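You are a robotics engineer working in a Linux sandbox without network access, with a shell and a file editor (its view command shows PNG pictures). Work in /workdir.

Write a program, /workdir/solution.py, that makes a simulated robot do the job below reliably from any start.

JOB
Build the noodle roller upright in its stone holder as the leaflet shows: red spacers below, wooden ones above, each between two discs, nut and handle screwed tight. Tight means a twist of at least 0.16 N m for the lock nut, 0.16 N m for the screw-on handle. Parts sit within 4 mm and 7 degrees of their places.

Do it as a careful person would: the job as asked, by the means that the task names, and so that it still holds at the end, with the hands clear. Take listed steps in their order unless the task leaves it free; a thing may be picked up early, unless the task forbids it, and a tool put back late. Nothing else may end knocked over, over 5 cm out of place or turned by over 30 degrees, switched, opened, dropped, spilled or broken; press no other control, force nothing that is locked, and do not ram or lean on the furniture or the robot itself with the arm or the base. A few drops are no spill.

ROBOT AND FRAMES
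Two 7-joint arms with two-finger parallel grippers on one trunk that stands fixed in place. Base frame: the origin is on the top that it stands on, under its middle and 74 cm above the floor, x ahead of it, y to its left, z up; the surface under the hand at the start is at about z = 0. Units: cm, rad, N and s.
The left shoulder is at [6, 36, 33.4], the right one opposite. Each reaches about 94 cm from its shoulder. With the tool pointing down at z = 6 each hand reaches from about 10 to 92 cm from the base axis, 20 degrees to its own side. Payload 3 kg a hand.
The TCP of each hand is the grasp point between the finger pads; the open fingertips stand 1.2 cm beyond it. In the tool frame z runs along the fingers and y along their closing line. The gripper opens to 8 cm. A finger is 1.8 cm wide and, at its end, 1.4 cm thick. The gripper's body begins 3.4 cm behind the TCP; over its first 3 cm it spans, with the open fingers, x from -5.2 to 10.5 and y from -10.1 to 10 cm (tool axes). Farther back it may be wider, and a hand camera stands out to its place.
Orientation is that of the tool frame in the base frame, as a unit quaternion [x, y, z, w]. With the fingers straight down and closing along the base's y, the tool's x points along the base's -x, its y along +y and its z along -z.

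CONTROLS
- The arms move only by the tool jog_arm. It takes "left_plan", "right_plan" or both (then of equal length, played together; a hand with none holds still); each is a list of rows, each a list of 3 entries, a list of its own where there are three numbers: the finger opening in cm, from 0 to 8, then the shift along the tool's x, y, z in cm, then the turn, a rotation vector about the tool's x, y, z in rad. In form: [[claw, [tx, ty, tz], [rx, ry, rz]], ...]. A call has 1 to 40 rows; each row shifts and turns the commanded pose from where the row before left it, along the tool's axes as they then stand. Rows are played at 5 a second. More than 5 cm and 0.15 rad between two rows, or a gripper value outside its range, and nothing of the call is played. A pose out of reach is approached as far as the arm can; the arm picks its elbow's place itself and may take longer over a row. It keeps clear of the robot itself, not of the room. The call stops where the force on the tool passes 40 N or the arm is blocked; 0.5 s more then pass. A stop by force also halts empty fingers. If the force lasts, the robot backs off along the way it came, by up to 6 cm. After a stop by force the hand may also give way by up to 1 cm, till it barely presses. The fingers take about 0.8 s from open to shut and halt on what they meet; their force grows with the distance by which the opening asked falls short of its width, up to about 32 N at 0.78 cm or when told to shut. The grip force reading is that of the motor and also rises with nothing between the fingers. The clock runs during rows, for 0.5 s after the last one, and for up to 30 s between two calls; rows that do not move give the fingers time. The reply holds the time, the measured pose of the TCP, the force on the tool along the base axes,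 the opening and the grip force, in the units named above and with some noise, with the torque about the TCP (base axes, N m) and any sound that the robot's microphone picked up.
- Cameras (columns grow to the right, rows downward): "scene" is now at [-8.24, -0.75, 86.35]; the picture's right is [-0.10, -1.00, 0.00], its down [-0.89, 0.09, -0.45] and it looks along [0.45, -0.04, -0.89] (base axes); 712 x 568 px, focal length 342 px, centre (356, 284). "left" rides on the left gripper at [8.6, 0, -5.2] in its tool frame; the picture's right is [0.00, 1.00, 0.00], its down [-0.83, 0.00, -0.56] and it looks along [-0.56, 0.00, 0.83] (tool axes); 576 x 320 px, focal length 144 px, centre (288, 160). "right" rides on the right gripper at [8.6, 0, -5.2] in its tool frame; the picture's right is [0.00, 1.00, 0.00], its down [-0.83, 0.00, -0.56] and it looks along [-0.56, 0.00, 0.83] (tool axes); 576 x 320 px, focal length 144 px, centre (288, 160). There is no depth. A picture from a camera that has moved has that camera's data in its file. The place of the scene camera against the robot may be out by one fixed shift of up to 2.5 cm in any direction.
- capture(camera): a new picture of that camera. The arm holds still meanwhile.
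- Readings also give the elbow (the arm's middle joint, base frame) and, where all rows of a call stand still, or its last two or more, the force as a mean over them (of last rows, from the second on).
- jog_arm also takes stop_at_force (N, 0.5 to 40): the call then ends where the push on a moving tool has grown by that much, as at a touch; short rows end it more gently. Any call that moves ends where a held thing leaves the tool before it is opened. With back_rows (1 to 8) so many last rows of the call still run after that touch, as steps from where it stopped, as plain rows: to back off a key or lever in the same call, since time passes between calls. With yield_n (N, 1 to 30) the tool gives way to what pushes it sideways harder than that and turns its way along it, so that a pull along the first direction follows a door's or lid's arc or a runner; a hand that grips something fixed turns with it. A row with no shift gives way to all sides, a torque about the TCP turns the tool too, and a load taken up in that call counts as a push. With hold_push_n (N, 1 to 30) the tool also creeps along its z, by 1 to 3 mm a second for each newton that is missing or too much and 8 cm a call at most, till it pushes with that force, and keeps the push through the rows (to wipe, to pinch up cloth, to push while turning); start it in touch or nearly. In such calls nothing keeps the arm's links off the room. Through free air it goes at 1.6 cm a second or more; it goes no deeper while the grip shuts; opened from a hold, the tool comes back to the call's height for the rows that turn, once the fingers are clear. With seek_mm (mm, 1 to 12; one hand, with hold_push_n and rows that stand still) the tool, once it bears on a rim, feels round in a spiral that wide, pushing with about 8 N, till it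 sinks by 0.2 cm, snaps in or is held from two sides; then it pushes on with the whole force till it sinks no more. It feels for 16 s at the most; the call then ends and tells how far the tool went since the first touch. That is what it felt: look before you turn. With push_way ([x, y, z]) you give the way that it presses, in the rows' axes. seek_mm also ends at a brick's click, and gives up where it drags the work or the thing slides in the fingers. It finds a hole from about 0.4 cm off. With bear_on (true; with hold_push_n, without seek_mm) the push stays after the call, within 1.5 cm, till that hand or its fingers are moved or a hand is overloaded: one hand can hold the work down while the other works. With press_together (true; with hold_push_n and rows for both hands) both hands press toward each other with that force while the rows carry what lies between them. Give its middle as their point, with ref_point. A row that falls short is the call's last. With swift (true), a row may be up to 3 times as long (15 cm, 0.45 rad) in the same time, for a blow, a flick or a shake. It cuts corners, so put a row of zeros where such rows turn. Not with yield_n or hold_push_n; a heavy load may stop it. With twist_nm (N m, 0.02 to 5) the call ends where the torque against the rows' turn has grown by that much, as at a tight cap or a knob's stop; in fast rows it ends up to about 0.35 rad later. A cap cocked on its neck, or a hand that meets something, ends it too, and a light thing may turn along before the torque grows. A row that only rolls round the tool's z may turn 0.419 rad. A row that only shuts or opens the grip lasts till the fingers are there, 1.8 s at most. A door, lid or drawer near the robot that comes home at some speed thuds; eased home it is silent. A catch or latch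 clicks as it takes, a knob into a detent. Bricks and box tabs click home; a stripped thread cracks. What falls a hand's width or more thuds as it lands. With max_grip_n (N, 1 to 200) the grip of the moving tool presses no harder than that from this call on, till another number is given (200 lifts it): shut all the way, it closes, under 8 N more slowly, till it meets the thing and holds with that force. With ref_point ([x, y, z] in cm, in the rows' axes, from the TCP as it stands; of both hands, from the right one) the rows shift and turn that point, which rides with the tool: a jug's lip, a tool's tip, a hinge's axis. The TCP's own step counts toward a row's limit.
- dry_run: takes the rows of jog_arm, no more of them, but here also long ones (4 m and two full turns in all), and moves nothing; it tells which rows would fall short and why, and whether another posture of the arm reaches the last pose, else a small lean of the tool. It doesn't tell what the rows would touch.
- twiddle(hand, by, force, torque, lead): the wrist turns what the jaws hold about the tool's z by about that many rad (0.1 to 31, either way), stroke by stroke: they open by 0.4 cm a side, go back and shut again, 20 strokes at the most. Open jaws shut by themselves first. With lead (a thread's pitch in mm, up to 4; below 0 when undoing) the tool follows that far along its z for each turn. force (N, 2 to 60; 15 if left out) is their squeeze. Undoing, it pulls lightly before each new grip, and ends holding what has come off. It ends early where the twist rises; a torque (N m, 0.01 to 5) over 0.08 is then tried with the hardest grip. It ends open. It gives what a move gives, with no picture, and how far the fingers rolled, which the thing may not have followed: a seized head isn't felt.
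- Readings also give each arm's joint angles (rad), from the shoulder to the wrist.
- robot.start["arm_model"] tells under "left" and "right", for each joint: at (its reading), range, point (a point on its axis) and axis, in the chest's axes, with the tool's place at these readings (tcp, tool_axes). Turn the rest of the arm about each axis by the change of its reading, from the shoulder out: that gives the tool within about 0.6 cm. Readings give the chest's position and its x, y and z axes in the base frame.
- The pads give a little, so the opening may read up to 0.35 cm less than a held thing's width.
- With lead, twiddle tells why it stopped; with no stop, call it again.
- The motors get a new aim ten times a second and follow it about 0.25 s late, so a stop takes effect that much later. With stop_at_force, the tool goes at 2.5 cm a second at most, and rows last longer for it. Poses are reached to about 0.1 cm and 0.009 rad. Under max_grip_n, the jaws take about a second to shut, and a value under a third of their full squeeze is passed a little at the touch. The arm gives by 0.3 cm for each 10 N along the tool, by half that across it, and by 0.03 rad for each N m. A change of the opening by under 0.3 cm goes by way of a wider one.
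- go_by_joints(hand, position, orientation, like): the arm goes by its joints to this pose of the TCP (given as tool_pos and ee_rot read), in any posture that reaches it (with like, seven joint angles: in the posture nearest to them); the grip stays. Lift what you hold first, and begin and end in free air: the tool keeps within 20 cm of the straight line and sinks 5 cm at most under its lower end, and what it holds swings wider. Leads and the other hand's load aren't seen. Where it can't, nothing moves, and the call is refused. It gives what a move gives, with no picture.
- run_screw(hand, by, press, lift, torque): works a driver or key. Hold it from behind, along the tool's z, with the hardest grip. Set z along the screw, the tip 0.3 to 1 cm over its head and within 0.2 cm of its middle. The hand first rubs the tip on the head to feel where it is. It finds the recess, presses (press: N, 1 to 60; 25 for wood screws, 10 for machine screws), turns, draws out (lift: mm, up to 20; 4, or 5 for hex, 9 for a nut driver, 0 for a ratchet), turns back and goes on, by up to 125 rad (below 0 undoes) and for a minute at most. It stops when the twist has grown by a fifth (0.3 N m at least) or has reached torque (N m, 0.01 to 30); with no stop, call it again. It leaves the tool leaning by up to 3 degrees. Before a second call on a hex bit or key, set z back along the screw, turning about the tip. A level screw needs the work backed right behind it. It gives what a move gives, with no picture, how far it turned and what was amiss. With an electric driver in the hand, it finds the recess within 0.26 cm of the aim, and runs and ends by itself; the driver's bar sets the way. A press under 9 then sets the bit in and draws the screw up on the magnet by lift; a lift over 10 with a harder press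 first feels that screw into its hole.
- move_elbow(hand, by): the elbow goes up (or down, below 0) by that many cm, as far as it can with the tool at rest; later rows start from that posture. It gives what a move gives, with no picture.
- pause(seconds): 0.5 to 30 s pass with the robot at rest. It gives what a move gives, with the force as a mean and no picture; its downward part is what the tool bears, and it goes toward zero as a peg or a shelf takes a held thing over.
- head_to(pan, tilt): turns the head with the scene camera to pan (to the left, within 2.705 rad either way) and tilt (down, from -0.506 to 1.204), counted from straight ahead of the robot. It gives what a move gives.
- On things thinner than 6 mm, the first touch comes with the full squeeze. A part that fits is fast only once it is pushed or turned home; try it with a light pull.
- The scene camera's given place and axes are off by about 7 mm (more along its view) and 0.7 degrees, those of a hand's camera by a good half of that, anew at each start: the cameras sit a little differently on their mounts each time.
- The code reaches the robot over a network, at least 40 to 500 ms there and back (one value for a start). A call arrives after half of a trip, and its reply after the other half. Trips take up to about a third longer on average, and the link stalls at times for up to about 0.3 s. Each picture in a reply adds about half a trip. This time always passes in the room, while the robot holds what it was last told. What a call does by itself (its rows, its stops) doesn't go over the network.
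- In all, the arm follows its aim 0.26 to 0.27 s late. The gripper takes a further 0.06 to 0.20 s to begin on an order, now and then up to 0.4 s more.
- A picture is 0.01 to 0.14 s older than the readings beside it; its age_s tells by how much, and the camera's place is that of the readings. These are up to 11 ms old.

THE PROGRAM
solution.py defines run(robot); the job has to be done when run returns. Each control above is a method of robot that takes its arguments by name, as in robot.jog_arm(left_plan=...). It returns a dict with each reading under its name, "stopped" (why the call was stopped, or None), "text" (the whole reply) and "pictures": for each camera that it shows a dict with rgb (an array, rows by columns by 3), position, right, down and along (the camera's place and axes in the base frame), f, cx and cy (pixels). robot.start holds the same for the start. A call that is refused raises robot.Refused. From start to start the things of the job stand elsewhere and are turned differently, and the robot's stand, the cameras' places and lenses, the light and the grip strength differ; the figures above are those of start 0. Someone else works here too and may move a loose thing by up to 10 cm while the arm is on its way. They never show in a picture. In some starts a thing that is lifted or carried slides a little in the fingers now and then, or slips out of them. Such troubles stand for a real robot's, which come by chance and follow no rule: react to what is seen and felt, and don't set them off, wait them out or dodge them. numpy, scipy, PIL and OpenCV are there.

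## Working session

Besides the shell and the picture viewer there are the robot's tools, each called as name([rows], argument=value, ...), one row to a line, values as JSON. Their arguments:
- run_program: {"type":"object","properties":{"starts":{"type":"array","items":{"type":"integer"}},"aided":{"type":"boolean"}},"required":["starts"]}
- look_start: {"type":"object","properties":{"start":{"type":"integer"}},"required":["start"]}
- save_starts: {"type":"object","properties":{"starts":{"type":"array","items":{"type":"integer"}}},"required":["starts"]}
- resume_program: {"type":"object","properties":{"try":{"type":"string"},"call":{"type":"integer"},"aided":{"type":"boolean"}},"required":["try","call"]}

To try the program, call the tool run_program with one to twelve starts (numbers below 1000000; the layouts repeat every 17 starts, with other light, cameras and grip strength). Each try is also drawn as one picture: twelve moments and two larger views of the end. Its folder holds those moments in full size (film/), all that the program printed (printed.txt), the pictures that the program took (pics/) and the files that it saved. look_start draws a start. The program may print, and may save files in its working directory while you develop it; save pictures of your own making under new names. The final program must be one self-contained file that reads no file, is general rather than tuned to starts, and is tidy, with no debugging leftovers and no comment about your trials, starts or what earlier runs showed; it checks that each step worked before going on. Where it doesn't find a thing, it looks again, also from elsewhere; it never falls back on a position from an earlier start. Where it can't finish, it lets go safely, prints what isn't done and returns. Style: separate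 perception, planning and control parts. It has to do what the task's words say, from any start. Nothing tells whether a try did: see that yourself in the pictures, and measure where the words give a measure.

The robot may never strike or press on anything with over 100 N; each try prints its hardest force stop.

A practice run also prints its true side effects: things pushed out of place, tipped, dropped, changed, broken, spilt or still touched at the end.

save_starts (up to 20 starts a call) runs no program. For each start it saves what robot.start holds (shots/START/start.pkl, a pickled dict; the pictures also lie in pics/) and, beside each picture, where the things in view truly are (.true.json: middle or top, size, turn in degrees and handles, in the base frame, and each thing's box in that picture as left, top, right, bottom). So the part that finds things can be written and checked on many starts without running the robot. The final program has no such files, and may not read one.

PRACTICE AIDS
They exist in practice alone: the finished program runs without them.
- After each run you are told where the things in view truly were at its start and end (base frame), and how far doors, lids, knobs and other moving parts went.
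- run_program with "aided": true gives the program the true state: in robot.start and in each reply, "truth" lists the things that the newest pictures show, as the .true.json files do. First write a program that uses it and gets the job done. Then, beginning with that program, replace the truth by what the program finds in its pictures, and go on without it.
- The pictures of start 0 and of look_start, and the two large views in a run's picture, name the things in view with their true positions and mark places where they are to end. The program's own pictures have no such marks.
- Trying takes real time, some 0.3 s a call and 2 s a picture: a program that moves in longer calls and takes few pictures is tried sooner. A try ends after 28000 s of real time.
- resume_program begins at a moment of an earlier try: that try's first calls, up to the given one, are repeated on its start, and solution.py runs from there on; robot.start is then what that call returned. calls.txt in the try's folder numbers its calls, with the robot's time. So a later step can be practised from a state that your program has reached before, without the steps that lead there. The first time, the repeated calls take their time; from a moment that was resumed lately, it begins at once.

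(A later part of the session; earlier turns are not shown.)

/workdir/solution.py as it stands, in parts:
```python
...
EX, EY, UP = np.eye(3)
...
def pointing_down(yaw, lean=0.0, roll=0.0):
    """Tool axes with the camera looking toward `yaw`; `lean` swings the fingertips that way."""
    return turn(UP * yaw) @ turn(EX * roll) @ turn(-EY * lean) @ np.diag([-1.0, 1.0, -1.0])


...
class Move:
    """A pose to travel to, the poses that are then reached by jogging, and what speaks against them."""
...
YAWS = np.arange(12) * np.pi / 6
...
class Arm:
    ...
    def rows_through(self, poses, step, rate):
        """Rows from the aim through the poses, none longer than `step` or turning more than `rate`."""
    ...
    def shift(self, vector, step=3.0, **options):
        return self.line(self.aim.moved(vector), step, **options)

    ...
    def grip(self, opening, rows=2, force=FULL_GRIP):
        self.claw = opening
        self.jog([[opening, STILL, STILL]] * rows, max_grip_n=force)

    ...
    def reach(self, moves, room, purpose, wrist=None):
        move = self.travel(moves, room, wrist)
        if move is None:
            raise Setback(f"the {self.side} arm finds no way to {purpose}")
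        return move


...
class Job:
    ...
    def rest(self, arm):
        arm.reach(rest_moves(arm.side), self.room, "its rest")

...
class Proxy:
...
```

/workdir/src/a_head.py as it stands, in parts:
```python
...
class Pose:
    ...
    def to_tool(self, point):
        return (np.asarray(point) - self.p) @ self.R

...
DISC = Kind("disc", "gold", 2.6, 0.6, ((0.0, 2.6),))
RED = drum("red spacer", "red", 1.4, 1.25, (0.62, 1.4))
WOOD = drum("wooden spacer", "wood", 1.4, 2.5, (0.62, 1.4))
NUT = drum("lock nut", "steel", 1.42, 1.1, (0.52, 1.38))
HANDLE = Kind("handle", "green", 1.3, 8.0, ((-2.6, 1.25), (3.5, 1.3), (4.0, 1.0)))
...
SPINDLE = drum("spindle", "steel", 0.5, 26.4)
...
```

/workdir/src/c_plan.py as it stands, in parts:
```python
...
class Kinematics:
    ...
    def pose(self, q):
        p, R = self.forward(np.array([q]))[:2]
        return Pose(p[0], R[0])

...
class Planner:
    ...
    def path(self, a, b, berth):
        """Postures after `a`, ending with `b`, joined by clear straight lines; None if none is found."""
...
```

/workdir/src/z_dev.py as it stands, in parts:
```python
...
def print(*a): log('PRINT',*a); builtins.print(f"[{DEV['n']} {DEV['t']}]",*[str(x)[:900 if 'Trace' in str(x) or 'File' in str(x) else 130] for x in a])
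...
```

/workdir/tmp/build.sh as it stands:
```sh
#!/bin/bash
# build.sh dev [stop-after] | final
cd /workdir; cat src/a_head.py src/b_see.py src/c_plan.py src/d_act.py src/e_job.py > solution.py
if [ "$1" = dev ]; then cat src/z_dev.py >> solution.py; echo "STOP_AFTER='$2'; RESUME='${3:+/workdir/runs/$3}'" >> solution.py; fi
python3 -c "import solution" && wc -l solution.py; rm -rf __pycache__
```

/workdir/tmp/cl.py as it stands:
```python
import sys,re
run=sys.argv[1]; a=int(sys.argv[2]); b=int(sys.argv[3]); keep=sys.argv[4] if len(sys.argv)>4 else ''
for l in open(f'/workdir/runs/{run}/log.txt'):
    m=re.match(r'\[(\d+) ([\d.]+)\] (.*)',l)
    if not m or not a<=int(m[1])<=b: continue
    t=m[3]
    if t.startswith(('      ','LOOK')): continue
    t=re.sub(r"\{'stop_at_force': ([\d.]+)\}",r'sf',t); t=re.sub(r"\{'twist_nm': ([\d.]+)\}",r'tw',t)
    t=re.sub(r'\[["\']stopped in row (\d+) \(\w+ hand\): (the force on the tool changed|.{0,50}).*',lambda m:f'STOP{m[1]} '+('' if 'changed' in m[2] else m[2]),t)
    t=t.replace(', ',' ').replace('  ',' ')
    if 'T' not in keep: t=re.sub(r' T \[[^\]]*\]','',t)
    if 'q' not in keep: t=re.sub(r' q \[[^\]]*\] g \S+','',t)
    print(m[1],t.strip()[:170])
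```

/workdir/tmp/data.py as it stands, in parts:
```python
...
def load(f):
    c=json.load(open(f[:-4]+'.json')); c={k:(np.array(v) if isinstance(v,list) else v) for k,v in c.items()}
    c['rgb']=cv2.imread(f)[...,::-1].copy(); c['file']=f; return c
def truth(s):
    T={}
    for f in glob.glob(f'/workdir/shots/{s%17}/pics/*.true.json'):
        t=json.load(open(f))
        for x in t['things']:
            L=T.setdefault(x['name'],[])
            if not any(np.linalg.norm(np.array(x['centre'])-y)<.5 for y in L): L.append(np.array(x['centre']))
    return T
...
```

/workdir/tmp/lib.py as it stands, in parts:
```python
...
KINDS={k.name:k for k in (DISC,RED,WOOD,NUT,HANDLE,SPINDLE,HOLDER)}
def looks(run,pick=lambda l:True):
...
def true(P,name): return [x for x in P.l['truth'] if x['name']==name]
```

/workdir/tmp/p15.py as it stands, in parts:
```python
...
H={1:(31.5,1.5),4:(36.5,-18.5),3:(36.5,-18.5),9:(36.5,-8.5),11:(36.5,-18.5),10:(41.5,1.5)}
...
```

```bash
cd /workdir && python3 - <<'E'
import pickle,numpy as np
L=pickle.load(open('runs/020_start9/looks.pkl','rb'))
for l in L:
    if l['n']>=536:
        x=[ (t['name'][:6],t['centre'],t['tilt'],t['yaw']) for t in l['truth'] if t['name'] in('lock nut','roller spindle')]
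        if x: print(l['n'],l['side'],x)
print([t for t in L[-3]['truth'] if t['name']=='lock nut'])
E
python3 tmp/cl.py 020_start9 600 680 T | awk 'NR%6==0'; tail -30 runs/020_start9/printed.txt | cut -c1-300
```

```text
536 left [('roller', [31.5, -8.5, 14.2], 0, -120.0), ('lock n', [27.3, 36.4, 0.6], 180, 119.0)]
542 left [('roller', [31.5, -8.5, 14.2], 0, -120.0), ('lock n', [27.3, 36.4, 0.6], 180, 119.0)]
568 left [('roller', [31.2, -8.6, 14.2], 1, -121.0), ('lock n', [31.2, -9.0, 31.1], 180, 103.0)]
576 left [('roller', [31.2, -8.7, 14.2], 1, -121.0), ('lock n', [31.0, -8.8, 25.1], 179, 104.0)]
690 left [('roller', [31.4, -8.6, 14.2], 0, -126.0), ('lock n', [31.3, -8.5, 25.1], 180, 147.0)]
691 right [('roller', [31.4, -8.6, 14.2], 0, -126.0), ('lock n', [31.3, -8.5, 25.1], 180, 147.0)]
695 left [('roller', [31.4, -8.6, 14.2], 0, -126.0), ('lock n', [31.3, -8.5, 25.1], 180, 147.0)]
697 left [('roller', [31.4, -8.6, 14.2], 0, -126.0), ('lock n', [31.3, -8.5, 25.1], 180, 147.0)]
699 left [('roller', [31.4, -8.6, 14.2], 0, -126.0), ('lock n', [31.3, -8.5, 25.1], 180, 147.0)]
703 left [('roller', [31.4, -8.6, 14.2], 0, -126.0), ('lock n', [31.3, -8.5, 25.1], 180, 147.0)]
709 left [('roller', [31.4, -8.6, 14.2], 0, -126.0), ('lock n', [31.3, -8.5, 25.1], 180, 147.0)]
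711 right [('roller', [31.4, -8.6, 14.2], 0, -126.0), ('lock n', [31.3, -8.5, 25.1], 180, 147.0)]
714 right [('roller', [31.4, -8.6, 14.2], 0, -126.0), ('lock n', [31.3, -8.5, 25.1], 180, 147.0)]
717 right [('roller', [31.4, -8.6, 14.2], 0, -126.0), ('lock n', [31.3, -8.5, 25.1], 180, 147.0)]
720 right [('roller', [31.4, -8.6, 14.2], 0, -126.0), ('lock n', [31.3, -8.5, 25.1], 180, 147.0)]
723 right [('roller', [31.4, -8.6, 14.2], 0, -126.0), ('lock n', [31.3, -8.5, 25.1], 180, 147.0)]
736 left [('roller', [31.1, -8.7, 14.2], 1, -127.0), ('lock n', [30.9, -8.7, 25.1], 179, 146.0)]
847 left [('roller', [31.1, -8.7, 14.2], 0, -127.0), ('lock n', [31.1, -8.7, 25.1], 180, 155.0)]
848 right [('roller', [31.1, -8.7, 14.2], 0, -127.0), ('lock n', [31.1, -8.7, 25.1], 180, 155.0)]
852 left [('roller', [31.1, -8.7, 14.2], 0, -127.0), ('lock n', [31.1, -8.7, 25.1], 180, 155.0)]
854 left [('roller', [31.1, -8.7, 14.2], 0, -127.0), ('lock n', [31.1, -8.7, 25.1], 180, 155.0)]
856 left [('roller', [31.1, -8.7, 14.2], 0, -127.0), ('lock n', [31.1, -8.7, 25.1], 180, 155.0)]
860 left [('roller', [31.1, -8.7, 14.2], 0, -127.0), ('lock n', [31.1, -8.7, 25.1], 180, 155.0)]
864 left [('roller', [31.1, -8.7, 14.2], 0, -127.0), ('lock n', [31.1, -8.7, 25.1], 180, 155.0)]
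866 right [('roller', [31.1, -8.7, 14.2], 0, -127.0), ('lock n', [31.1, -8.7, 25.1], 180, 155.0)]
869 right [('roller', [31.1, -8.7, 14.2], 0, -127.0), ('lock n', [31.1, -8.7, 25.1], 180, 155.0)]
872 right [('roller', [31.1, -8.7, 14.2], 0, -127.0), ('lock n', [31.1, -8.7, 25.1], 180, 155.0)]
875 right [('roller', [31.1, -8.7, 14.2], 0, -127.0), ('lock n', [31.1, -8.7, 25.1], 180, 155.0)]
878 right [('roller', [31.1, -8.7, 14.2], 0, -127.0), ('lock n', [31.1, -8.7, 25.1], 180, 155.0)]
895 left [('roller', [31.0, -8.7, 14.2], 0, -128.0), ('lock n', [31.0, -8.8, 25.1], 180, 153.0)]
1007 left [('roller', [31.0, -8.7, 14.2], 0, -128.0), ('lock n', [31.0, -8.7, 25.1], 180, 155.0)]
1008 right [('roller', [31.0, -8.7, 14.2], 0, -128.0), ('lock n', [31.0, -8.7, 25.1], 180, 155.0)]
1010 left [('roller', [31.0, -8.7, 14.2], 0, -128.0), ('lock n', [31.0, -8.7, 25.1], 180, 155.0)]
1012 left [('roller', [31.0, -8.7, 14.2], 0, -128.0), ('lock n', [31.0, -8.7, 25.1], 180, 155.0)]
1014 left [('roller', [31.0, -8.7, 14.2], 0, -128.0), ('lock n', [31.0, -8.7, 25.1], 180, 155.0)]
1016 left [('roller', [31.0, -8.7, 14.2], 0, -128.0), ('lock n', [31.0, -8.7, 25.1], 180, 155.0)]
1021 left [('roller', [31.0, -8.7, 14.2], 0, -128.0), ('lock n', [31.0, -8.7, 25.1], 180, 155.0)]
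1023 right [('roller', [31.0, -8.7, 14.2], 0, -128.0), ('lock n', [31.0, -8.7, 25.1], 180, 155.0)]
1026 right [('roller', [31.0, -8.7, 14.2], 0, -128.0), ('lock n', [31.0, -8.7, 25.1], 180, 155.0)]
1028 right [('roller', [31.0, -8.7, 14.2], 0, -128.0), ('lock n', [31.0, -8.7, 25.1], 180, 155.0)]
1031 right [('roller', [31.0, -8.7, 14.2], 0, -128.0), ('lock n', [31.0, -8.7, 25.1], 180, 155.0)]
1034 right [('roller', [31.0, -8.7, 14.2], 0, -128.0), ('lock n', [31.0, -8.7, 25.1], 180, 155.0)]
1047 left [('roller', [31.0, -8.7, 14.2], 0, -128.0), ('lock n', [30.9, -8.8, 25.1], 180, 155.0)]
[{'name': 'lock nut', 'centre': [31.0, -8.7, 25.1], 'size': [2.9, 2.9, 1.1], 'yaw': 155.0, 'tilt': 180, 'foot_top_z': [24.5, 25.6]}]
605 l jog 11 tw [30.88 -8.76 26.26] F [0.8 0.3 3.1] T [0.02 -0.05 0.0] w 2.76
611 l jog 8 [30.88 -8.75 26.1] F [0.5 0.0 0.9] T [-0.01 0.06 -0.04] w 3.95
617 l jog 2 [30.87 -8.82 26.11] F [0.3 1.2 0.1] T [0.03 -0.01 -0.03] w 2.78
623 l jog 2 [30.88 -8.76 26.24] F [-0.8 0.8 0.0] T [-0.04 0.0 -0.01] w 4.0
629 l jog 8 [30.9 -8.77 25.99] F [0.4 -0.5 -1.0] T [-0.01 0.01 -0.02] w 3.99
635 l jog 2 [30.95 -8.76 26.24] F [0.4 0.3 0.9] T [-0.01 -0.01 0.02] w 2.77
641 l jog 2 [30.91 -8.73 26.21] F [-0.6 0.7 0.4] T [-0.04 -0.03 -0.01] w 4.01
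647 l jog 2 [30.88 -8.75 26.14] F [1.5 0.3 0.9] T [-0.02 -0.03 -0.06] w 2.77
653 l jog 2 [30.92 -8.8 26.2] F [0.5 -0.5 0.3] T [0.01 -0.01 0.01] w 3.99
659 l jog 2 [30.89 -8.8 26.17] F [0.4 0.4 0.7] T [0.0 -0.01 0.01] w 2.84
665 l jog 2 [30.96 -8.85 26.19] F [0.2 0.0 -0.1] T [-0.03 -0.01 -0.03] w 4.03
671 l jog 2 [30.82 -8.74 26.23] F [-0.1 -0.1 -0.1] T [0.0 0.04 -0.04] w 4.02
677 l jog 11 tw [30.79 -8.76 26.19] F [1.5 0.0 -0.2] T [0.01 0.02 0.02] w 2.81
[501 880.5] Setback in screwing the lock nut tight: the lock nut is not in the fingers
[679 1204.9] Setback in screwing the lock nut tight: the lock nut does not come tight
[837 1501.1] Setback in screwing the lock nut tight: the lock nut does not come tight
[998 1799.4] Setback in screwing the lock nut tight: the lock nut does not come tight
[1146 2081.7] Setback in screwing the lock nut tight: the lock nut does not come tight
[1150 2091.6] Not done: screwing the lock nut tight; screwing the handle tight; the last check
```

```bash
cd /workdir && cat start0/pics/000_scene.json | head -50; python3 -c "
import json
d=json.load(open('shots/0/pics/000_scene.true.json'))
for t in (d if isinstance(d,list) else d.get('things',d)):
    print(str(t)[:400])
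" | head -30
```

```text
{"position": [-8.24, -0.75, 86.35], "right": [-0.0972, -0.9953, 0.0], "down": [-0.8876, 0.0867, -0.4523], "along": [0.4502, -0.044, -0.8919], "f": 341.7, "cx": 356.0, "cy": 284.0, "age_s": 0.12}{'name': 'roller spindle', 'centre': [20.4, 18.0, 1.0], 'size': [2.6, 2.6, 26.4], 'yaw': 147.0, 'tilt': 93, 'foot_top_z': [-1.1, 3.2], 'box': [225, 327, 320, 361]}
{'name': 'fluted disc', 'centre': [27.0, -20.9, 2.2], 'size': [5.2, 5.2, 0.6], 'yaw': -100.0, 'tilt': 0, 'foot_top_z': [1.9, 2.5], 'box': [405, 301, 423, 318]}
{'name': 'short spacer', 'centre': [32.3, 6.1, 0.6], 'size': [2.8, 2.8, 1.3], 'yaw': 79.0, 'tilt': 0, 'foot_top_z': [0.0, 1.3], 'box': [311, 296, 321, 307]}
{'name': 'fluted disc', 'centre': [25.7, -29.0, 2.2], 'size': [5.2, 5.2, 0.6], 'yaw': -100.0, 'tilt': 0, 'foot_top_z': [1.9, 2.5], 'box': [434, 303, 453, 321]}
{'name': 'short spacer', 'centre': [32.7, 18.7, 0.6], 'size': [2.8, 2.8, 1.3], 'yaw': -86.0, 'tilt': 0, 'foot_top_z': [0.0, 1.3], 'box': [266, 298, 277, 309]}
{'name': 'fluted disc', 'centre': [24.3, -37.1, 2.2], 'size': [5.2, 5.2, 0.6], 'yaw': -100.0, 'tilt': 0, 'foot_top_z': [1.9, 2.5], 'box': [464, 305, 483, 323]}
{'name': 'short spacer', 'centre': [42.6, 7.5, 0.6], 'size': [2.8, 2.8, 1.3], 'yaw': -32.0, 'tilt': 0, 'foot_top_z': [0.0, 1.3], 'box': [305, 265, 315, 276]}
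{'name': 'fluted disc', 'centre': [22.9, -45.2, 2.2], 'size': [5.2, 5.2, 0.6], 'yaw': -100.0, 'tilt': 0, 'foot_top_z': [1.9, 2.5], 'box': [494, 308, 513, 326]}
{'name': 'long spacer', 'centre': [32.7, 12.5, 1.3], 'size': [2.8, 2.8, 2.5], 'yaw': 170.0, 'tilt': 0, 'foot_top_z': [0.0, 2.5], 'box': [288, 295, 299, 307]}
{'name': 'fluted disc', 'centre': [34.2, -26.3, 2.2], 'size': [5.2, 5.2, 0.6], 'yaw': -100.0, 'tilt': 0, 'foot_top_z': [1.9, 2.5], 'box': [419, 277, 438, 293]}
{'name': 'long spacer', 'centre': [26.7, 0.9, 1.3], 'size': [2.8, 2.8, 2.5], 'yaw': -89.0, 'tilt': 0, 'foot_top_z': [0.0, 2.5], 'box': [330, 311, 341, 324]}
{'name': 'fluted disc', 'centre': [32.8, -34.4, 2.2], 'size': [5.2, 5.2, 0.6], 'yaw': -100.0, 'tilt': 0, 'foot_top_z': [1.9, 2.5], 'box': [448, 279, 466, 296]}
{'name': 'long spacer', 'centre': [47.7, 20.0, 1.3], 'size': [2.8, 2.8, 2.5], 'yaw': -71.0, 'tilt': 0, 'foot_top_z': [0.0, 2.5], 'box': [262, 251, 274, 264]}
{'name': 'fluted disc', 'centre': [31.5, -42.5, 2.2], 'size': [5.2, 5.2, 0.6], 'yaw': -100.0, 'tilt': 0, 'foot_top_z': [1.9, 2.5], 'box': [477, 281, 495, 298]}
{'name': 'lock nut', 'centre': [38.0, 26.3, 0.6], 'size': [2.9, 2.9, 1.1], 'yaw': -79.0, 'tilt': 0, 'foot_top_z': [0.0, 1.1], 'box': [240, 284, 251, 294]}
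{'name': 'screw-on handle', 'centre': [43.8, 26.9, 4.0], 'size': [2.6, 2.6, 8.0], 'yaw': -82.0, 'tilt': 0, 'foot_top_z': [0.0, 8.0], 'box': [233, 255, 250, 276]}
```

```bash
cd /workdir && for r in runs/020_*; do echo "== $r"; grep "PRINT" $r/log.txt | cut -c1-150; done; for r in runs/01[5-9]_*; do grep -H "not in the fingers" $r/log.txt | cut -c1-150; done
```

```text
== runs/020_start1
[624 1125.7] PRINT The roller stands in its holder, with the nut and the handle tight.
== runs/020_start10
[391 714.4] PRINT Setback in part 12 of the stack (wooden spacer): no wooden spacer is within reach
[424 769.5] PRINT Setback in part 12 of the stack (wooden spacer): no wooden spacer is within reach
[456 830.5] PRINT Setback in part 12 of the stack (wooden spacer): no wooden spacer is within reach
[724 1309.1] PRINT The roller stands in its holder, with the nut and the handle tight.
== runs/020_start11
[181 342.5] PRINT Setback in part 4 of the stack (red spacer): the red spacer is not in the fingers
[312 608.2] PRINT Setback in part 7 of the stack (disc): the disc is not in the fingers
[484 923.7] PRINT Setback in part 11 of the stack (disc): the disc is not in the fingers
[522 997.0] PRINT Setback in part 11 of the stack (disc): the disc is not in the fingers
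[582 1118.2] PRINT Setback in part 12 of the stack (wooden spacer): no wooden spacer is within reach
[611 1168.1] PRINT Setback in part 12 of the stack (wooden spacer): no wooden spacer is within reach
[640 1228.3] PRINT Setback in part 12 of the stack (wooden spacer): no wooden spacer is within reach
[674 1295.2] PRINT Setback in part 12 of the stack (wooden spacer): no wooden spacer is within reach
[706 1363.1] PRINT Setback in part 12 of the stack (wooden spacer): no wooden spacer is within reach
[708 1366.4] PRINT Not done: part 12 of the stack (wooden spacer); part 13 of the stack (disc); screwing the lock nut tight; screwing the handle tight
== runs/020_start13
[320 595.8] PRINT Setback in part 7 of the stack (disc): the disc has fallen beside the spindle
[778 1419.1] PRINT The roller stands in its holder, with the nut and the handle tight.
== runs/020_start14
[631 1163.5] PRINT The roller stands in its holder, with the nut and the handle tight.
== runs/020_start2
[125 256.2] PRINT Setback in part 2 of the stack (red spacer): the red spacer is not in the fingers
[678 1284.8] PRINT The roller stands in its holder, with the nut and the handle tight.
== runs/020_start3
[634 1219.8] PRINT The roller stands in its holder, with the nut and the handle tight.
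== runs/020_start4
[47 112.4] PRINT Setback in standing the spindle in the holder: a part is no longer where it was
[505 993.9] PRINT Setback in screwing the lock nut tight: the lock nut does not sit on the thread
[538 1065.1] PRINT Setback in screwing the lock nut tight: no lock nut is within reach
[569 1130.8] PRINT Setback in screwing the lock nut tight: no lock nut is within reach
[603 1206.9] PRINT Setback in screwing the lock nut tight: no lock nut is within reach
[633 1262.1] PRINT Setback in screwing the lock nut tight: no lock nut is within reach
[635 1272.5] PRINT Not done: screwing the lock nut tight; screwing the handle tight; the last check
== runs/020_start5
[42 103.7] PRINT Setback in standing the spindle in the holder: the spindle or a part beside it is no longer where it was
[302 650.7] PRINT Setback in part 7 of the stack (disc): the fingers did not get round the disc
[518 1076.6] PRINT Setback in part 13 of the stack (disc): the fingers did not get round the disc
[574 1189.4] PRINT Setback in part 13 of the stack (disc): no disc is within reach
[623 1293.4] PRINT Setback in part 13 of the stack (disc): no disc is within reach
[673 1398.0] PRINT Setback in part 13 of the stack (disc): no disc is within reach
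[745 1531.1] PRINT Setback in part 13 of the stack (disc): no disc is within reach
[747 1533.9] PRINT Not done: part 13 of the stack (disc); screwing the lock nut tight; screwing the handle tight; the last check
== runs/020_start6
[107 215.1] PRINT Setback in part 2 of the stack (red spacer): the red spacer or a part beside it is no longer where it was
[470 867.8] PRINT Setback in screwing the lock nut tight: no lock nut is within reach
[729 1338.4] PRINT The roller stands in its holder, with the nut and the handle tight.
== runs/020_start8
[220 496.2] PRINT Setback in part 6 of the stack (red spacer): the red spacer is not in the fingers
[266 611.4] PRINT Setback in part 6 of the stack (red spacer): the red spacer is not in the fingers
[700 1532.8] PRINT The roller stands in its holder, with the nut and the handle tight.
== runs/020_start9
[501 880.5] PRINT Setback in screwing the lock nut tight: the lock nut is not in the fingers
[679 1204.9] PRINT Setback in screwing the lock nut tight: the lock nut does not come tight
[837 1501.1] PRINT Setback in screwing the lock nut tight: the lock nut does not come tight
[998 1799.4] PRINT Setback in screwing the lock nut tight: the lock nut does not come tight
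[1146 2081.7] PRINT Setback in screwing the lock nut tight: the lock nut does not come tight
[1150 2091.6] PRINT Not done: screwing the lock nut tight; screwing the handle tight; the last check
runs/017_start13/log.txt:[93 187.1] PRINT Setback in part 2 of the stack (red spacer): the red spacer is not in the fingers
runs/018_start7/log.txt:[369 570.7] PRINT Setback in part 8 of the stack (wooden spacer): the wooden spacer is not in the fingers
runs/019_start0/log.txt:[101 205.8] PRINT Setback in part 1 of the stack (disc): the disc is not in the fingersgrep: runs/015_start1/log.txt: No such file or directory
grep: runs/015_start10/log.txt: No such file or directory
grep: runs/015_start11/log.txt: No such file or directory
grep: runs/015_start12/log.txt: No such file or directory
grep: runs/015_start2/log.txt: No such file or directory
grep: runs/015_start3/log.txt: No such file or directory
grep: runs/015_start4/log.txt: No such file or directory
grep: runs/015_start5/log.txt: No such file or directory
grep: runs/015_start6/log.txt: No such file or directory
grep: runs/015_start7/log.txt: No such file or directory
grep: runs/015_start8/log.txt: No such file or directory
grep: runs/015_start9/log.txt: No such file or directory
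grep: runs/016_start7/log.txt: No such file or directory
```

```bash
cd /workdir && for x in "020_start11 181" "020_start11 312" "020_start11 484" "020_start11 522" "020_start2 125" "020_start8 220" "020_start8 266" "017_start13 93" "018_start7 369" "019_start0 101"; do set -- $x; echo "== $x"; python3 tmp/cl.py $1 $(($2-5)) $2 | grep -v "TRAVEL\|DRY" | cut -c1-150; done
```

```text
== 020_start11 181
177 NEAR red spacer [ 14.9 -12.95  0.62] moved [0.04 0.01 0. ] true[14.8 -12.9 0.6] tilt 0 err[ 0.1 -0.05 0.03]
178 l jog 2 [14.92 -12.96 8.4] F [0.5 -0.3 -0.3] w 4.78
179 l jog 17 sf [14.9 -12.84 1.45] F [-0.2 -0.1 -0.1] w 4.78
180 l jog 2 [14.92 -13.03 1.35] F [0.1 -0.2 -0.1] w 4.78
181 l jog 2 [14.92 -13.03 1.35] F [-0.1 0.2 -0.4] w 0.0
181 PRINT Setback in part 4 of the stack (red spacer): the red spacer is not in the fingers
== 020_start11 312
307 r go_  [29.2 -41.31 9.68] F [0.1 -0.9 0.1] w 6.8
309 NEAR disc [ 28.11 -41.38  2.2 ] moved [-1.12 -0.07 0. ] true[29.2 -41.2 2.2] tilt 0 err[-1.09 -0.18 0. ]
310 r jog 2 [28.1 -41.4 9.73] F [0.0 -0.1 -0.3] w 6.8
311 r jog 17 sf [28.18 -41.39 2.66] F [0.5 0.0 0.0] w 6.8
312 r jog 2 [28.19 -41.4 2.71] F [-0.4 -0.5 2.1] w 2.52
312 PRINT Setback in part 7 of the stack (disc): the disc is not in the fingers
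== 020_start11 484
479 NEAR disc [ 30.21 -33.88  2.2 ] moved [0.04 0.04 0. ] true[30.1 -33.8 2.2] tilt 0 err[ 0.11 -0.08 0. ]
480 r jog 2 [30.21 -33.85 9.68] F [-0.1 -1.1 1.0] w 6.8
481 r jog 17 sf [30.39 -33.92 2.74] F [0.0 1.0 -0.2] w 6.8
482 r jog 2 [30.13 -33.86 2.62] F [-0.5 0.5 -0.4] w 6.8
483 r jog 2 [30.13 -33.87 2.61] F [0.2 0.6 -0.6] w 4.94
484 r jog 5 [30.0 -33.84 9.52] F [-0.1 0.0 0.6] w 0.0 STOP5 the held thing left the tool; the commanded pose i
484 PRINT Setback in part 11 of the stack (disc): the disc is not in the fingers
== 020_start11 522
517 r go_  [30.29 -33.27 9.68] F [0.2 0.1 0.4] w 6.78
519 NEAR disc [ 30.35 -33.51  2.2 ] moved [ 0.1 -0.2 0. ] true[30.3 -33.1 2.4] tilt 29 err[ 0.05 -0.41 -0.2 ]
520 r jog 2 [30.37 -33.42 9.68] F [-0.4 0.3 0.9] w 6.78
521 r jog 17 sf [30.27 -33.6 2.69] F [-0.1 -0.1 -1.1] w 6.78
522 r jog 2 [30.26 -33.6 2.67] F [-0.3 0.0 -0.3] w 2.08
522 PRINT Setback in part 11 of the stack (disc): the disc is not in the fingers
== 020_start2 125
120 l go_  [34.58 1.53 8.4] F [-0.5 -0.6 0.1] w 4.84
122 NEAR red spacer [34.61 1.45 0.62] moved [0.03 0.  0. ] true[34.6 1.4 0.6] tilt 0 err[0.01 0.05 0.03]
123 l jog 2 [34.57 1.53 8.39] F [-0.5 0.3 -0.3] w 4.84
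124 l jog 17 sf [34.63 1.54 1.37] F [-0.2 0.6 0.9] w 4.84
125 l jog 2 [34.63 1.54 1.37] F [0.0 -0.1 -0.1] w 0.0
125 PRINT Setback in part 2 of the stack (red spacer): the red spacer is not in the fingers
== 020_start8 220
215 l go_  [47.32 0.93 8.43] F [0.2 -0.4 -0.1] w 4.75
217 NEAR red spacer [47.25 1.  0.62] moved [-0.01 0.06 0. ] true[47.2 1.0 0.6] tilt 0 err[0.05 0.  0.03]
218 l jog 2 [47.33 0.94 8.44] F [-0.3 0.3 0.5] w 4.75
219 l jog 17 sf [47.27 0.96 1.52] F [-1.0 -1.2 0.4] w 4.75
220 l jog 2 [47.28 0.97 1.53] F [0.1 -0.1 -0.4] w 0.02
220 PRINT Setback in part 6 of the stack (red spacer): the red spacer is not in the fingers
== 020_start8 266
261 l jog 17 sf [48.97 -6.15 1.57] F [-0.7 -0.3 -0.2] w 4.78
262 l jog 2 [48.89 -6.05 1.46] F [0.4 0.0 -0.5] w 4.78
263 l jog 2 [48.89 -6.05 1.46] F [0.3 -0.4 0.4] w 2.63
264 l jog 5 [48.89 -6.02 8.53] F [-0.4 -0.1 0.1] w 2.63
265 l go_  [49.23 2.51 31.22] F [-0.6 -0.2 0.4] w 2.63
266 l go_  [38.62 -6.9 32.96] F [-0.8 0.2 0.4] w 0.01 ['heard: thud' 'stopped (left hand): the held thing left the tool; the commanded pose is now the
266 PRINT Setback in part 6 of the stack (red spacer): the red spacer is not in the fingers
== 017_start13 93
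88 l go_  [33.48 -4.52 8.4] F [-0.7 -0.1 -0.5] Tz 0.0 w 4.83 q7 -2.372
89 NEAR red spacer [33.47 -4.51 0.62] moved [ 0.01 -0.  0. ] true[33.4 -4.5 0.6] tilt 0 err[ 0.07 -0.01 0.03]
90 l jog 2 [33.52 -4.49 8.42] F [0.1 -0.6 0.5] Tz 0.04 w 4.83 q7 -2.377
91 l jog 17 sf [33.5 -4.45 1.28] F [-0.2 -0.1 -0.2] Tz 0.0 w 4.83 q7 -2.25
92 l jog 2 [33.37 -4.5 1.39] F [-0.3 -0.5 -0.5] Tz 0.0 w 4.83 q7 -2.248
93 l jog 2 [33.37 -4.5 1.49] F [0.1 -0.1 0.1] Tz 0.0 w 0.0 q7 -2.25
93 PRINT Setback in part 2 of the stack (red spacer): the red spacer is not in the fingers
== 018_start7 369
364 l go_  [24.04 -0.63 8.73] F [0.2 0.5 -0.6] w 4.76 q7 -2.794
365 NEAR wooden spacer [23.97 -0.68 1.25] moved [ 0.01 -0.04 0. ] true[23.9 -0.6 1.3] tilt 0 err[ 0.07 -0.08 -0.05]
366 l jog 2 [24.04 -0.64 8.74] F [0.1 0.4 0.1] w 4.76 q7 -2.794
367 l jog 17 sf [23.93 -0.65 1.69] F [0.0 0.2 -0.4] w 4.76 q7 -2.642
368 l jog 2 [23.94 -0.65 1.68] F [0.8 0.4 -0.1] w 2.66 q7 -2.642
369 l jog 5 [23.94 -0.71 8.62] F [0.0 -0.3 0.2] w 0.0 q7 -2.798 STOP5 the held thing left the tool; the commanded pose i
369 PRINT Setback in part 8 of the stack (wooden spacer): the wooden spacer is not in the fingers
== 019_start0 101
96 r jog 2 [35.32 -27.7 10.72] F [0.4 0.5 -1.0] w 6.8
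97 r jog 17 sf [35.32 -27.7 10.72] F [-0.4 1.1 0.2] w 6.8 ["right hand out of reach approached as far as the arm can: row 1 (row 1: the arm would meet
98 r jog 4 [35.32 -27.7 10.72] F [0.4 0.4 0.4] w 6.8 ["right hand out of reach approached as far as the arm can: row 1 (row 1: the arm would meet the 
99 r jog 4 [35.32 -27.7 10.72] F [0.2 0.0 0.4] w 6.8 ["right hand out of reach approached as far as the arm can: row 1 (row 1: the arm would meet the 
100 r jog 4 [35.32 -27.7 10.72] F [0.4 -0.6 -0.4] w 6.8 ["right hand out of reach approached as far as the arm can: row 1 (row 1: the arm would meet t
101 r jog 2 [35.31 -27.77 10.62] F [0.2 0.7 0.0] w 0.01
101 PRINT Setback in part 1 of the stack (disc): the disc is not in the fingers
```

```bash
cd /workdir/tmp && cat pl.py p15.py; cat data.py; python3 - <<'E'
from lib import *
for s in range(17):
    T=truth(s); D=np.array(T['fluted disc']); H=np.array(T['stone holder'][0])
    d=np.hypot(D[:,0]-6,D[:,1]+36); k=np.argmin(d)
    O=np.array([c for n in ('short spacer','long spacer','lock nut','screw-on handle') for c in T.get(n,[])])
    e=np.hypot(O[:,0]-6,O[:,1]-36); h=np.hypot(*(O-H)[:,:2].T)
    print(s,len(D),D[k,:2],np.sort(d)[:3],'| left base',e.min().round(1),'| holder',H[:2],O[np.argmin(h),:2],h.min().round(1),'disc-holder',np.hypot(*(D-H)[:,:2].T).min().round(1))
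E
grep -n "DRY" ../runs/020_start5/log.txt | grep -v "every row" | cut -c1-420 | head -8
```

```text
from lib import *
def start(s): return pickle.load(open(f'/workdir/shots/{s}/start.pkl','rb'))
def tj(s):
    T={}
    for f in glob.glob(f'/workdir/shots/{s%17}/pics/*.true.json'):
        for x in json.load(open(f))['things']:
            L=T.setdefault(x['name'],[])
            if not any(np.linalg.norm(np.array(x['centre'])-y['centre'])<.5 for y in L): L.append(x)
    return T
if 0:
    for s in range(17):
        T=tj(s); print(s,{k:len(v) for k,v in T.items()})
        for k in T:
            if 'spindle' in k or 'leaflet' in k or 'holder' in k: print('    ',k,{a:b for a,b in T[k][0].items() if a not in('name','box')})
HOLD={1:(36.5,-3.5),3:(36.5,-13.5),4:(36.5,-8.5),9:(36.5,-3.5),10:(36.5,-8.5),11:(36.5,-13.5),16:(36.5,-3.5)}
QR={"left":np.array([-0.05,-0.59,0.04,2.64,0.03,1.09,-1.94]),"right":np.array([0.88,-1.01,-0.96,2.54,-0.78,1.41,-1.36])}
def layout_of(s):
    f=f'/workdir/tmp/lay{s}.pkl'
    if not os.path.exists(f):
        st=start(s); K={d:Kinematics(st,d) for d in SIDES}
        B=[K[d].balls(np.array([st[d+'_joint angles']]),hand_balls(8.)) for d in SIDES]
        balls=(np.vstack([b[0][0] for b in B]),np.concatenate([b[1] for b in B]))
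        Ps=[Picture(st['pictures'][d],np.zeros(6),balls) for d in SIDES]
        leaf=find_leaflet(Ps); h=leaf and find_grey(HOLDER,Ps,[leaf])
        pickle.dump((leaf,h and h.centre),open(f,'wb'))
    leaf,h=pickle.load(open(f,'rb')); T=tj(s)
    L=Layout(leaflet=leaf,holder=h is not None and Thing(HOLDER,h))
    if s in HOLD: L.holder=Thing(HOLDER,np.r_[HOLD[s],2.5])
    L.loose=[t for t in things(s) if t.kind is not HOLDER]
    x=T['roller spindle'][0]; 
    L.loose.append(Thing(SPINDLE,np.array(x['centre']),unit(heading(np.radians(x['yaw']+103))+SPINDLE_SLOPE*UP)))
    return L
# discs: what postures are chosen, in order
from pl import *
H={1:(31.5,1.5),4:(36.5,-18.5),3:(36.5,-18.5),9:(36.5,-8.5),11:(36.5,-18.5),10:(41.5,1.5)}
QR={'left':np.array([-0.05,-0.59,0.04,2.64,0.03,1.09,-1.94]),'right':np.array([0.14,-0.58,-0.38,2.6,-0.23,1.1,-1.82])}
rng=np.random.default_rng(0)
for s in map(int,sys.argv[1:]):
    L=layout_of(s)
    if s in H: L.holder=Thing(HOLDER,np.r_[H[s],2.5])
    L.loose=[t for t in L.loose if t.kind is not SPINDLE]; L.tip=np.r_[L.holder.centre[:2],TIP_HEIGHT]
    st=start(s); K={d:Kinematics(st,d) for d in SIDES}
    print('start',s,L.holder.centre)
    while any(t.kind is DISC for t in L.loose):
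        t=time.time(); moves=grasp_moves(L,DISC); out=''
        for d,o in (SIDES[::-1],SIDES):
            c,r=K[o].balls(QR[o][None],hand_balls(8.))
            P=Planner(K[d],room_of(L),hand_balls(6.8),(c[0],r),rng)
            R=P.ranked(moves,QR[d])
            for m,q in R[:12]:
                if P.path(QR[d],q,5.) or P.path(QR[d],q,2.5):
                    qe=K[d].solve(m.goal.p[None],m.goal.R[None],q[None],12)[0]
                    out+=f'{d} {m.thing.centre[:2]} cost {m.cost:.2f} lean {m.goal.R[2,0]:.2f} rise {m.entry.p[2]-m.goal.p[2]:.0f} gaps {np.ravel(P.gaps(q[None])).round(1)} {P.gaps(qe)[1].round(1)} q {q}'; break
            if out: break
        print('  ',len(moves),out,round(time.time()-t,1))
        if not out: print([t.centre for t in L.loose if t.kind is DISC]); break
        L.loose.remove(m.thing)
import json,glob,cv2,re,numpy as np,os,pickle
def load(f):
    c=json.load(open(f[:-4]+'.json')); c={k:(np.array(v) if isinstance(v,list) else v) for k,v in c.items()}
    c['rgb']=cv2.imread(f)[...,::-1].copy(); c['file']=f; return c
def truth(s):
    T={}
    for f in glob.glob(f'/workdir/shots/{s%17}/pics/*.true.json'):
        t=json.load(open(f))
        for x in t['things']:
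            L=T.setdefault(x['name'],[])
            if not any(np.linalg.norm(np.array(x['centre'])-y)<.5 for y in L): L.append(np.array(x['centre']))
    return T
def pics(run,cam): return [load(f) for f in sorted(glob.glob(f'/workdir/runs/{run}/pics/*_{cam}.png'))]
522:[339 733.7] DRY right hand would fall short: row 1 (row 1: joint 4 at its end (1 is at the shoulder); short by 5.7 cm and 0.0 rad; another posture of the arm reaches the last pose)
524:[341 735.9] DRY right hand would fall short: row 1 (row 1: joint 4 at its end (1 is at the shoulder); short by 5.8 cm and 0.0 rad; another posture of the arm reaches the last pose)
809:[562 1166.4] DRY right hand would fall short: row 1 (row 1: the arm would meet the robot's body; short by 6.5 cm and 0.0 rad; no clear posture reaches the last pose from here; it does with the tool turned by [0.209, 0.122, -0.07] rad about the base axes)
811:[564 1168.0] DRY right hand would fall short: row 1 (row 1: the arm would meet the robot's body; short by 6.5 cm and 0.0 rad; no clear posture reaches the last pose from here; it does with the tool turned by [0.244, 0.0, -0.07] rad about the base axes)
820:[571 1182.0] DRY left hand would fall short: row 1 (row 1: the arm would meet the robot's body; short by 6.5 cm and 0.0 rad; no clear posture reaches the last pose from here; it does with the tool turned by [-0.244, 0.07, 0.052] rad about the base axes)
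880:[611 1269.0] DRY right hand would fall short: row 1 (row 1: the arm would meet the robot's body; short by 6.5 cm and 0.0 rad; no clear posture reaches the last pose from here; it does with the tool turned by [0.244, 0.0, -0.07] rad about the base axes)
882:[613 1271.3] DRY right hand would fall short: row 1 (row 1: the arm would meet the robot's body; short by 6.5 cm and 0.0 rad; no clear posture reaches the last pose from here; it does with the tool turned by [0.209, 0.122, -0.07] rad about the base axes)
891:[620 1284.8] DRY left hand would fall short: row 1 (row 1: the arm would meet the robot's body; short by 6.5 cm and 0.0 rad; no clear posture reaches the last pose from here; it does with the tool turned by [-0.244, 0.07, 0.052] rad about the base axes)Traceback (most recent call last):
  File "<stdin>", line 3, in <module>
KeyError: 'stone holder'
```

```bash
cd /workdir/tmp && python3 - <<'E'
from lib import *
for s in range(17):
    T=truth(s); D=np.array(T['fluted disc']); H=np.array(T.get('stone holder',[[0,0,0]])[0])
    d=np.hypot(D[:,0]-6,D[:,1]+36); k=np.argmin(d)
    O=np.array([c for n in ('short spacer','long spacer','lock nut','screw-on handle') for c in T.get(n,[])])
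    e=np.hypot(O[:,0]-6,O[:,1]-36); h=np.hypot(*(O-H)[:,:2].T)
    print(s,len(D),D[k,:2],np.sort(d)[:3],'| left base',e.min().round(1),'| holder',H[:2],O[np.argmin(h),:2],h.min().round(1),'disc-holder',np.hypot(*(D-H)[:,:2].T).min().round(1))
E
python3 cl.py 020_start5 505 520 q
```

```text
0 7 [ 24.3 -37.1] [18.33 19.24 20.91] | left base 31.8 | holder [0 0] [26.7  0.9] 26.7 disc-holder 34.1
1 7 [ 25. -36.] [19.   20.05 21.3 ] | left base 29.7 | holder [0 0] [20.8  3.1] 21.0 disc-holder 30.7
2 7 [ 28.4 -37.4] [22.44 23.32 24.44] | left base 27.8 | holder [0 0] [22.9 -9.8] 24.9 disc-holder 41.6
3 7 [ 25.7 -37.4] [19.75 20.65 22.18] | left base 24.4 | holder [0 0] [29.8  9.5] 31.3 disc-holder 32.9
4 7 [ 25.5 -26.1] [21.87 22.72 26.16] | left base 32.1 | holder [0 0] [26.5  1.3] 26.5 disc-holder 36.5
5 6 [ 19.7 -37.8] [13.82 15.3  20.23] | left base 22.5 | holder [0 0] [27.5 -4.8] 27.9 disc-holder 29.3
6 7 [ 31.8 -31.1] [26.26 26.54 28.36] | left base 32.7 | holder [0 0] [26.7  2.4] 26.8 disc-holder 37.4
7 6 [ 25.5 -39.9] [19.89 20.25 22.8 ] | left base 30.3 | holder [ 36.5 -18.5] [38.4 -9.1] 9.6 disc-holder 16.0
8 7 [ 29.9 -32.7] [24.13 25.13 25.85] | left base 19.3 | holder [0 0] [27.3 -1.3] 27.3 disc-holder 37.6
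9 7 [ 30.1 -39.9] [24.41 25.65 25.85] | left base 24.4 | holder [0 0] [21.2  1. ] 21.2 disc-holder 40.2
10 7 [ 31.7 -31.9] [26.02 26.12 28.49] | left base 25.8 | holder [0 0] [27.3  0.9] 27.3 disc-holder 39.6
11 7 [ 29.2 -41.2] [23.78 24.97 25.24] | left base 28.4 | holder [0 0] [ 14.8 -12.9] 19.6 disc-holder 41.7
12 7 [ 33.7 -33. ] [27.86 28.97 29.14] | left base 27.5 | holder [0 0] [27.1 -3.1] 27.3 disc-holder 41.2
13 7 [ 30.6 -35.2] [24.61 26.72 31.05] | left base 31.7 | holder [0 0] [ 21.1 -15.7] 26.3 disc-holder 46.6
14 6 [ 22.2 -38.1] [16.34 19.1  24.38] | left base 28.5 | holder [0 0] [26.1 12.4] 28.9 disc-holder 34.3
15 7 [ 29.2 -33.1] [23.38 24.11 25.51] | left base 24.9 | holder [0 0] [20.1 -7.2] 21.4 disc-holder 37.2
16 7 [ 23.4 -29.9] [18.44 19.59 20.74] | left base 21.9 | holder [0 0] [31.8 14.7] 35.0 disc-holder 23.7
505 l jog 14 sf [36.51 -8.43 31.29] F [-0.1 0.0 0.5] w 4.76 q [-0.59 -0.18 1.52 2.12 0.21 1.04 0.55] g 0.1
506 ONTOP wooden spacer True
507 l go_  [47.38 8.31 47.83] F [1.0 0.3 0.1] w 4.76 q [-0.25 -0.5  0.72 2.13 0.26 1.13 -0.69] g 0.0
508 l go_  [41.95 36.04 33.01] F [0.4 0.3 0.1] w 4.76 q [ 0.02 -0.59 -0.02 2.64 -0.01 1.09 -1.91] g 0.1
508 TRAVEL left 0.2s of 9 cost 0.0 q [ 0.02 -0.59 -0.02 2.64 -0.01 1.09 -1.91]
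508 STEP part 13 of the stack (disc)
510 r jog 1 [42.06 -46.0 32.94] F [0.9 -0.6 0.2] w 6.84 q [-2.06 1.28 2.12 2.51 -0.96 1.63 -1.19] g 0.0
511 r go_  [33.74 -93.6 39.19] F [-0.8 0.2 -0.8] w 6.84 q [-2.52 0.67 1.48 1.89 0.04 0.87 -1.24] g 0.0
512 r go_  [56.25 -66.6 26.81] F [-0.1 -0.5 -0.4] w 6.84 q [-1.46 0.11 0.98 2.32 1.29 0.21 -0.77] g 0.0
513 r go_  [34.56 -47.12 25.88] F [0.1 -0.5 0.1] w 6.84 q [-0.48 -0.42 0.57 2.76 2.5 -0.48 -0.26] g 0.0
514 r go_  [19.73 -37.6 9.64] F [0.5 -0.3 0.0] w 6.84 q [-0.41 0.17 0.64 2.85 2.73 -0.48 0.11] g 0.1
515 DRY every row is in reach
515 TRAVEL right 1.3s of 180 cost 3.5 q [-0.41 0.17 0.64 2.85 2.73 -0.48 0.11]
516 NEAR disc [ 19.52 -37.75  2.2 ] moved [-0.07 -0.08 0. ] true[19.7 -37.8 2.2] tilt 0 err[-0.18 0.05 0. ]
517 r jog 2 [19.69 -37.7 9.66] F [0.4 -0.3 0.6] w 6.84 q [-0.42 0.17 0.64 2.85 2.73 -0.47 0.11] g 0.1
518 r jog 17 sf [19.68 -37.68 9.1] F [0.7 -0.2 0.2] w 6.84 q [-0.39 0.19 0.63 2.85 2.69 -0.46 0.15] g 0.1 ["right hand out of reach approached as far as the arm can: row 2 (r
518 PRINT Setback in part 13 of the stack (disc): the fingers did not get round the disc
519 l jog 3 [41.98 36.0 33.0] F [0.2 0.2 -0.2] w 4.76 q [ 0.02 -0.59 -0.02 2.64 -0.01 1.09 -1.91] g 0.1
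520 r jog 3 [19.68 -37.69 9.11] F [-0.6 0.2 0.1] w 6.84 q [-0.39 0.19 0.63 2.85 2.69 -0.46 0.15] g 0.0
520 TRAVEL left 0.1s of 9 cost 0.0 q [ 0.02 -0.59 -0.02 2.64 -0.01 1.09 -1.91]
```

```bash
cd /workdir/tmp && cat h1.py v20.py; cat > h2.py <<'E'
from lib import *
NAMES={DISC:'fluted disc',RED:'short spacer',WOOD:'long spacer',NUT:'lock nut',HANDLE:'screw-on handle',SPINDLE:'roller spindle'}
for run in sorted(glob.glob('/workdir/runs/020_*'))+sorted(glob.glob('/workdir/runs/01[78]_*')):
    if not os.path.exists(run+'/looks.pkl'): continue
    L=pickle.load(open(run+'/looks.pkl','rb')); n=0; out=[]
    for l in L:
        if not l.get('held') or l['held'][0]=='spindle': continue
        k=KINDS[l['held'][0]]; pose=Pose(*l['pose']); c=[x for x in l['truth'] if x['name']==NAMES[k]]
        if not c: continue
        x=min(c,key=lambda x:np.linalg.norm(pose.p-x['centre'])); t=pose.to_tool(np.array(x['centre'])); d=t-l['held'][1]; n+=1
        if np.abs(d).max()>.3 or 4<x['tilt']<176 and 0: out.append(f"{l['n']} {k.name[:4]} at {t} d {d} tilt {x['tilt']}")
    print(os.path.basename(run),n); [print('    ',o) for o in out]
E
python3 h2.py
```

```text
from v20 import *
NAMES={DISC:'fluted disc',RED:'short spacer',WOOD:'long spacer',NUT:'lock nut',HANDLE:'screw-on handle'}
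RUNS=sorted(os.path.basename(r) for r in glob.glob('/workdir/runs/020_*'))
def held_pics():
    for run in RUNS:
        for P in looks(run,lambda l:l['held'] and l['held'].kind is not SPINDLE and l['tip'] is not None and np.linalg.norm((l['pose'].p-l['tip'])[:2])<3):
            h=P.l['held']; c=h.carried(P.l['pose']); T=true(P,NAMES[h.kind])
            x=min(T,key=lambda x:np.linalg.norm(x['centre']-c.centre)) if T else None
            P.true=x and P.l['pose'].to_tool(x['centre'])-h.centre; P.tilt=x and x['tilt']
            yield P
if __name__=='__main__':
    R={}
    for P in held_pics():
        h,pose=P.l['held'],P.l['pose']; c=h.carried(pose)
        sg=sight(P,c,0.9); f=find_held(h,pose,P)
        d=f and f.centre-h.centre
        R.setdefault(h.kind.name,[]).append((sg.support if sg else 0,d[0] if f else np.nan,*(P.true if P.true is not None else [np.nan]*3),P.tilt if P.tilt is not None else np.nan))
        r=R[h.kind.name][-1]
        if not f or abs(r[1])>.25 or np.abs(r[2:5]).max()>.25 or r[0]<.45: print(P.run,P.l['n'],h.kind.name,np.array(r))
    for k,v in R.items():
        v=np.array(v); print(k,len(v),'support',np.percentile(v[:,0],[0,5,50]),'dx',np.nanpercentile(v[:,1],[5,50,95]),'true x',np.nanpercentile(v[:,2],[5,50,95]),'err',np.nanpercentile(v[:,1]-v[:,2],[5,50,95]),'true z',np.nanpercentile(v[:,4],[5,50,95]))
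from lib import *
def crop(P,pt,half,size=300,gain=1.6):
    c=P.project(np.array(pt)); k=size/2/half
    M=np.array([[k,0,size/2-k*c[0]],[0,k,size/2-k*c[1]]])
    im=cv2.warpAffine(np.ascontiguousarray(P.raw[...,::-1]),M,(size,size),flags=cv2.INTER_CUBIC)
    im=np.clip(im*gain,0,255).astype('u1'); cv2.putText(im,P.run[4:]+' '+str(P.l['n']),(2,12),0,.45,(0,255,255)); return im
if __name__=='__main__':
    ims=[]
    for P in looks('020_start9',lambda l:l['n'] in(497,542,452,457,568,576)):
        n=P.l['n']; pt={497:(29.3,28.8,.6),542:(27.3,36.4,.6)}.get(n,(31.4,-8.5,27.4))
        ims.append(crop(P,pt,22 if n in(497,542) else 60))
    for P in looks('020_start4',lambda l:l['n'] in(477,505)):
        ims.append(crop(P,{477:(35.9,24.3,.6),505:(36.5,-8.4,26.2)}[P.l['n']],22 if P.l['n']==477 else 40))
    mont(ims,4)
020_start1 15
020_start10 16
020_start11 12
020_start13 19
     206 disc at [-0.74 -0.06  0.41] d [-0.75 -0.06  0.02] tilt 0
     212 disc at [-0.69 -0.01  0.36] d [-0.7  -0.01 -0.03] tilt 3
     269 disc at [-1.55 -0.05  0.46] d [-1.57 -0.05 -0.03] tilt 0
     276 disc at [-1.63  0.03  0.69] d [-1.65  0.03  0.2 ] tilt 20
020_start14 15
020_start2 15
     393 wood at [-0.04 -0.02  1.58] d [-0.05 -0.02  1.46] tilt 1
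020_start3 15
020_start4 14
020_start5 12
020_start6 16
     397 disc at [-0.81 -0.01  0.48] d [-0.84 -0.01  0.06] tilt 0
     404 disc at [-0.76  0.04  0.48] d [-0.79  0.04  0.06] tilt 2
020_start8 15
020_start9 16
     452 disc at [ 0.69 -0.02  0.49] d [ 0.7  -0.02  0.03] tilt 0
     457 disc at [0.66 0.06 0.56] d [0.67 0.06 0.1 ] tilt 3
017_start1 3
017_start10 3
017_start13 4
017_start2 0
017_start4 0
017_start7 0
018_start0 15
018_start2 0
018_start4 15
018_start7 20
     935 hand at [0.02 0.02 1.99] d [-0.04 -0.01  0.35] tilt 0
     1057 hand at [ 0.04 -0.03  2.  ] d [-0.01 -0.17  0.35] tilt 0
```

```bash
cd /workdir && tmp/build.sh dev "" >/dev/null && cat >> solution.py <<'E'

def run(robot):
    job=Job(Proxy(robot)); out=[]
    for arm in job.rig.arms: arm.shift(max(38 - arm.pose.p[2], 0) * UP)
    for arm in job.rig.arms: job.rest(arm)
    t=time.time()
    for arm in job.rig.arms[::-1]:
        arm.grip(6.8,1)
        arm.reach([Move(Pose(np.array([28.,-30,34]),pointing_down(y))) for y in YAWS],job.room,'x')
        for c in ((19.7,-37.8),(18,-36),(19,-27))[:3 if arm is job.left else 1]:
            for yaw in np.radians(np.arange(0,360,20)):
                for lean in (0,-.3,.3,-.6,.6):
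                    R=pointing_down(yaw,lean); g=Pose(np.r_[c,2.2]-0.5*R[:,2],R)
                    r=robot.dry_run(**{f"{arm.side}_plan": arm.rows_through([g], 50.0, 1.0)})
                    out.append((arm.side,c,yaw,lean,g.p,g.R,r['text'],job.left.joints,job.right.joints))
            pickle.dump(out,open('oracle.pkl','wb'))
            if time.time()-t>900: break
        job.rest(arm)
    print(len(out),time.time()-t)
E
```

```text
(no output)
```

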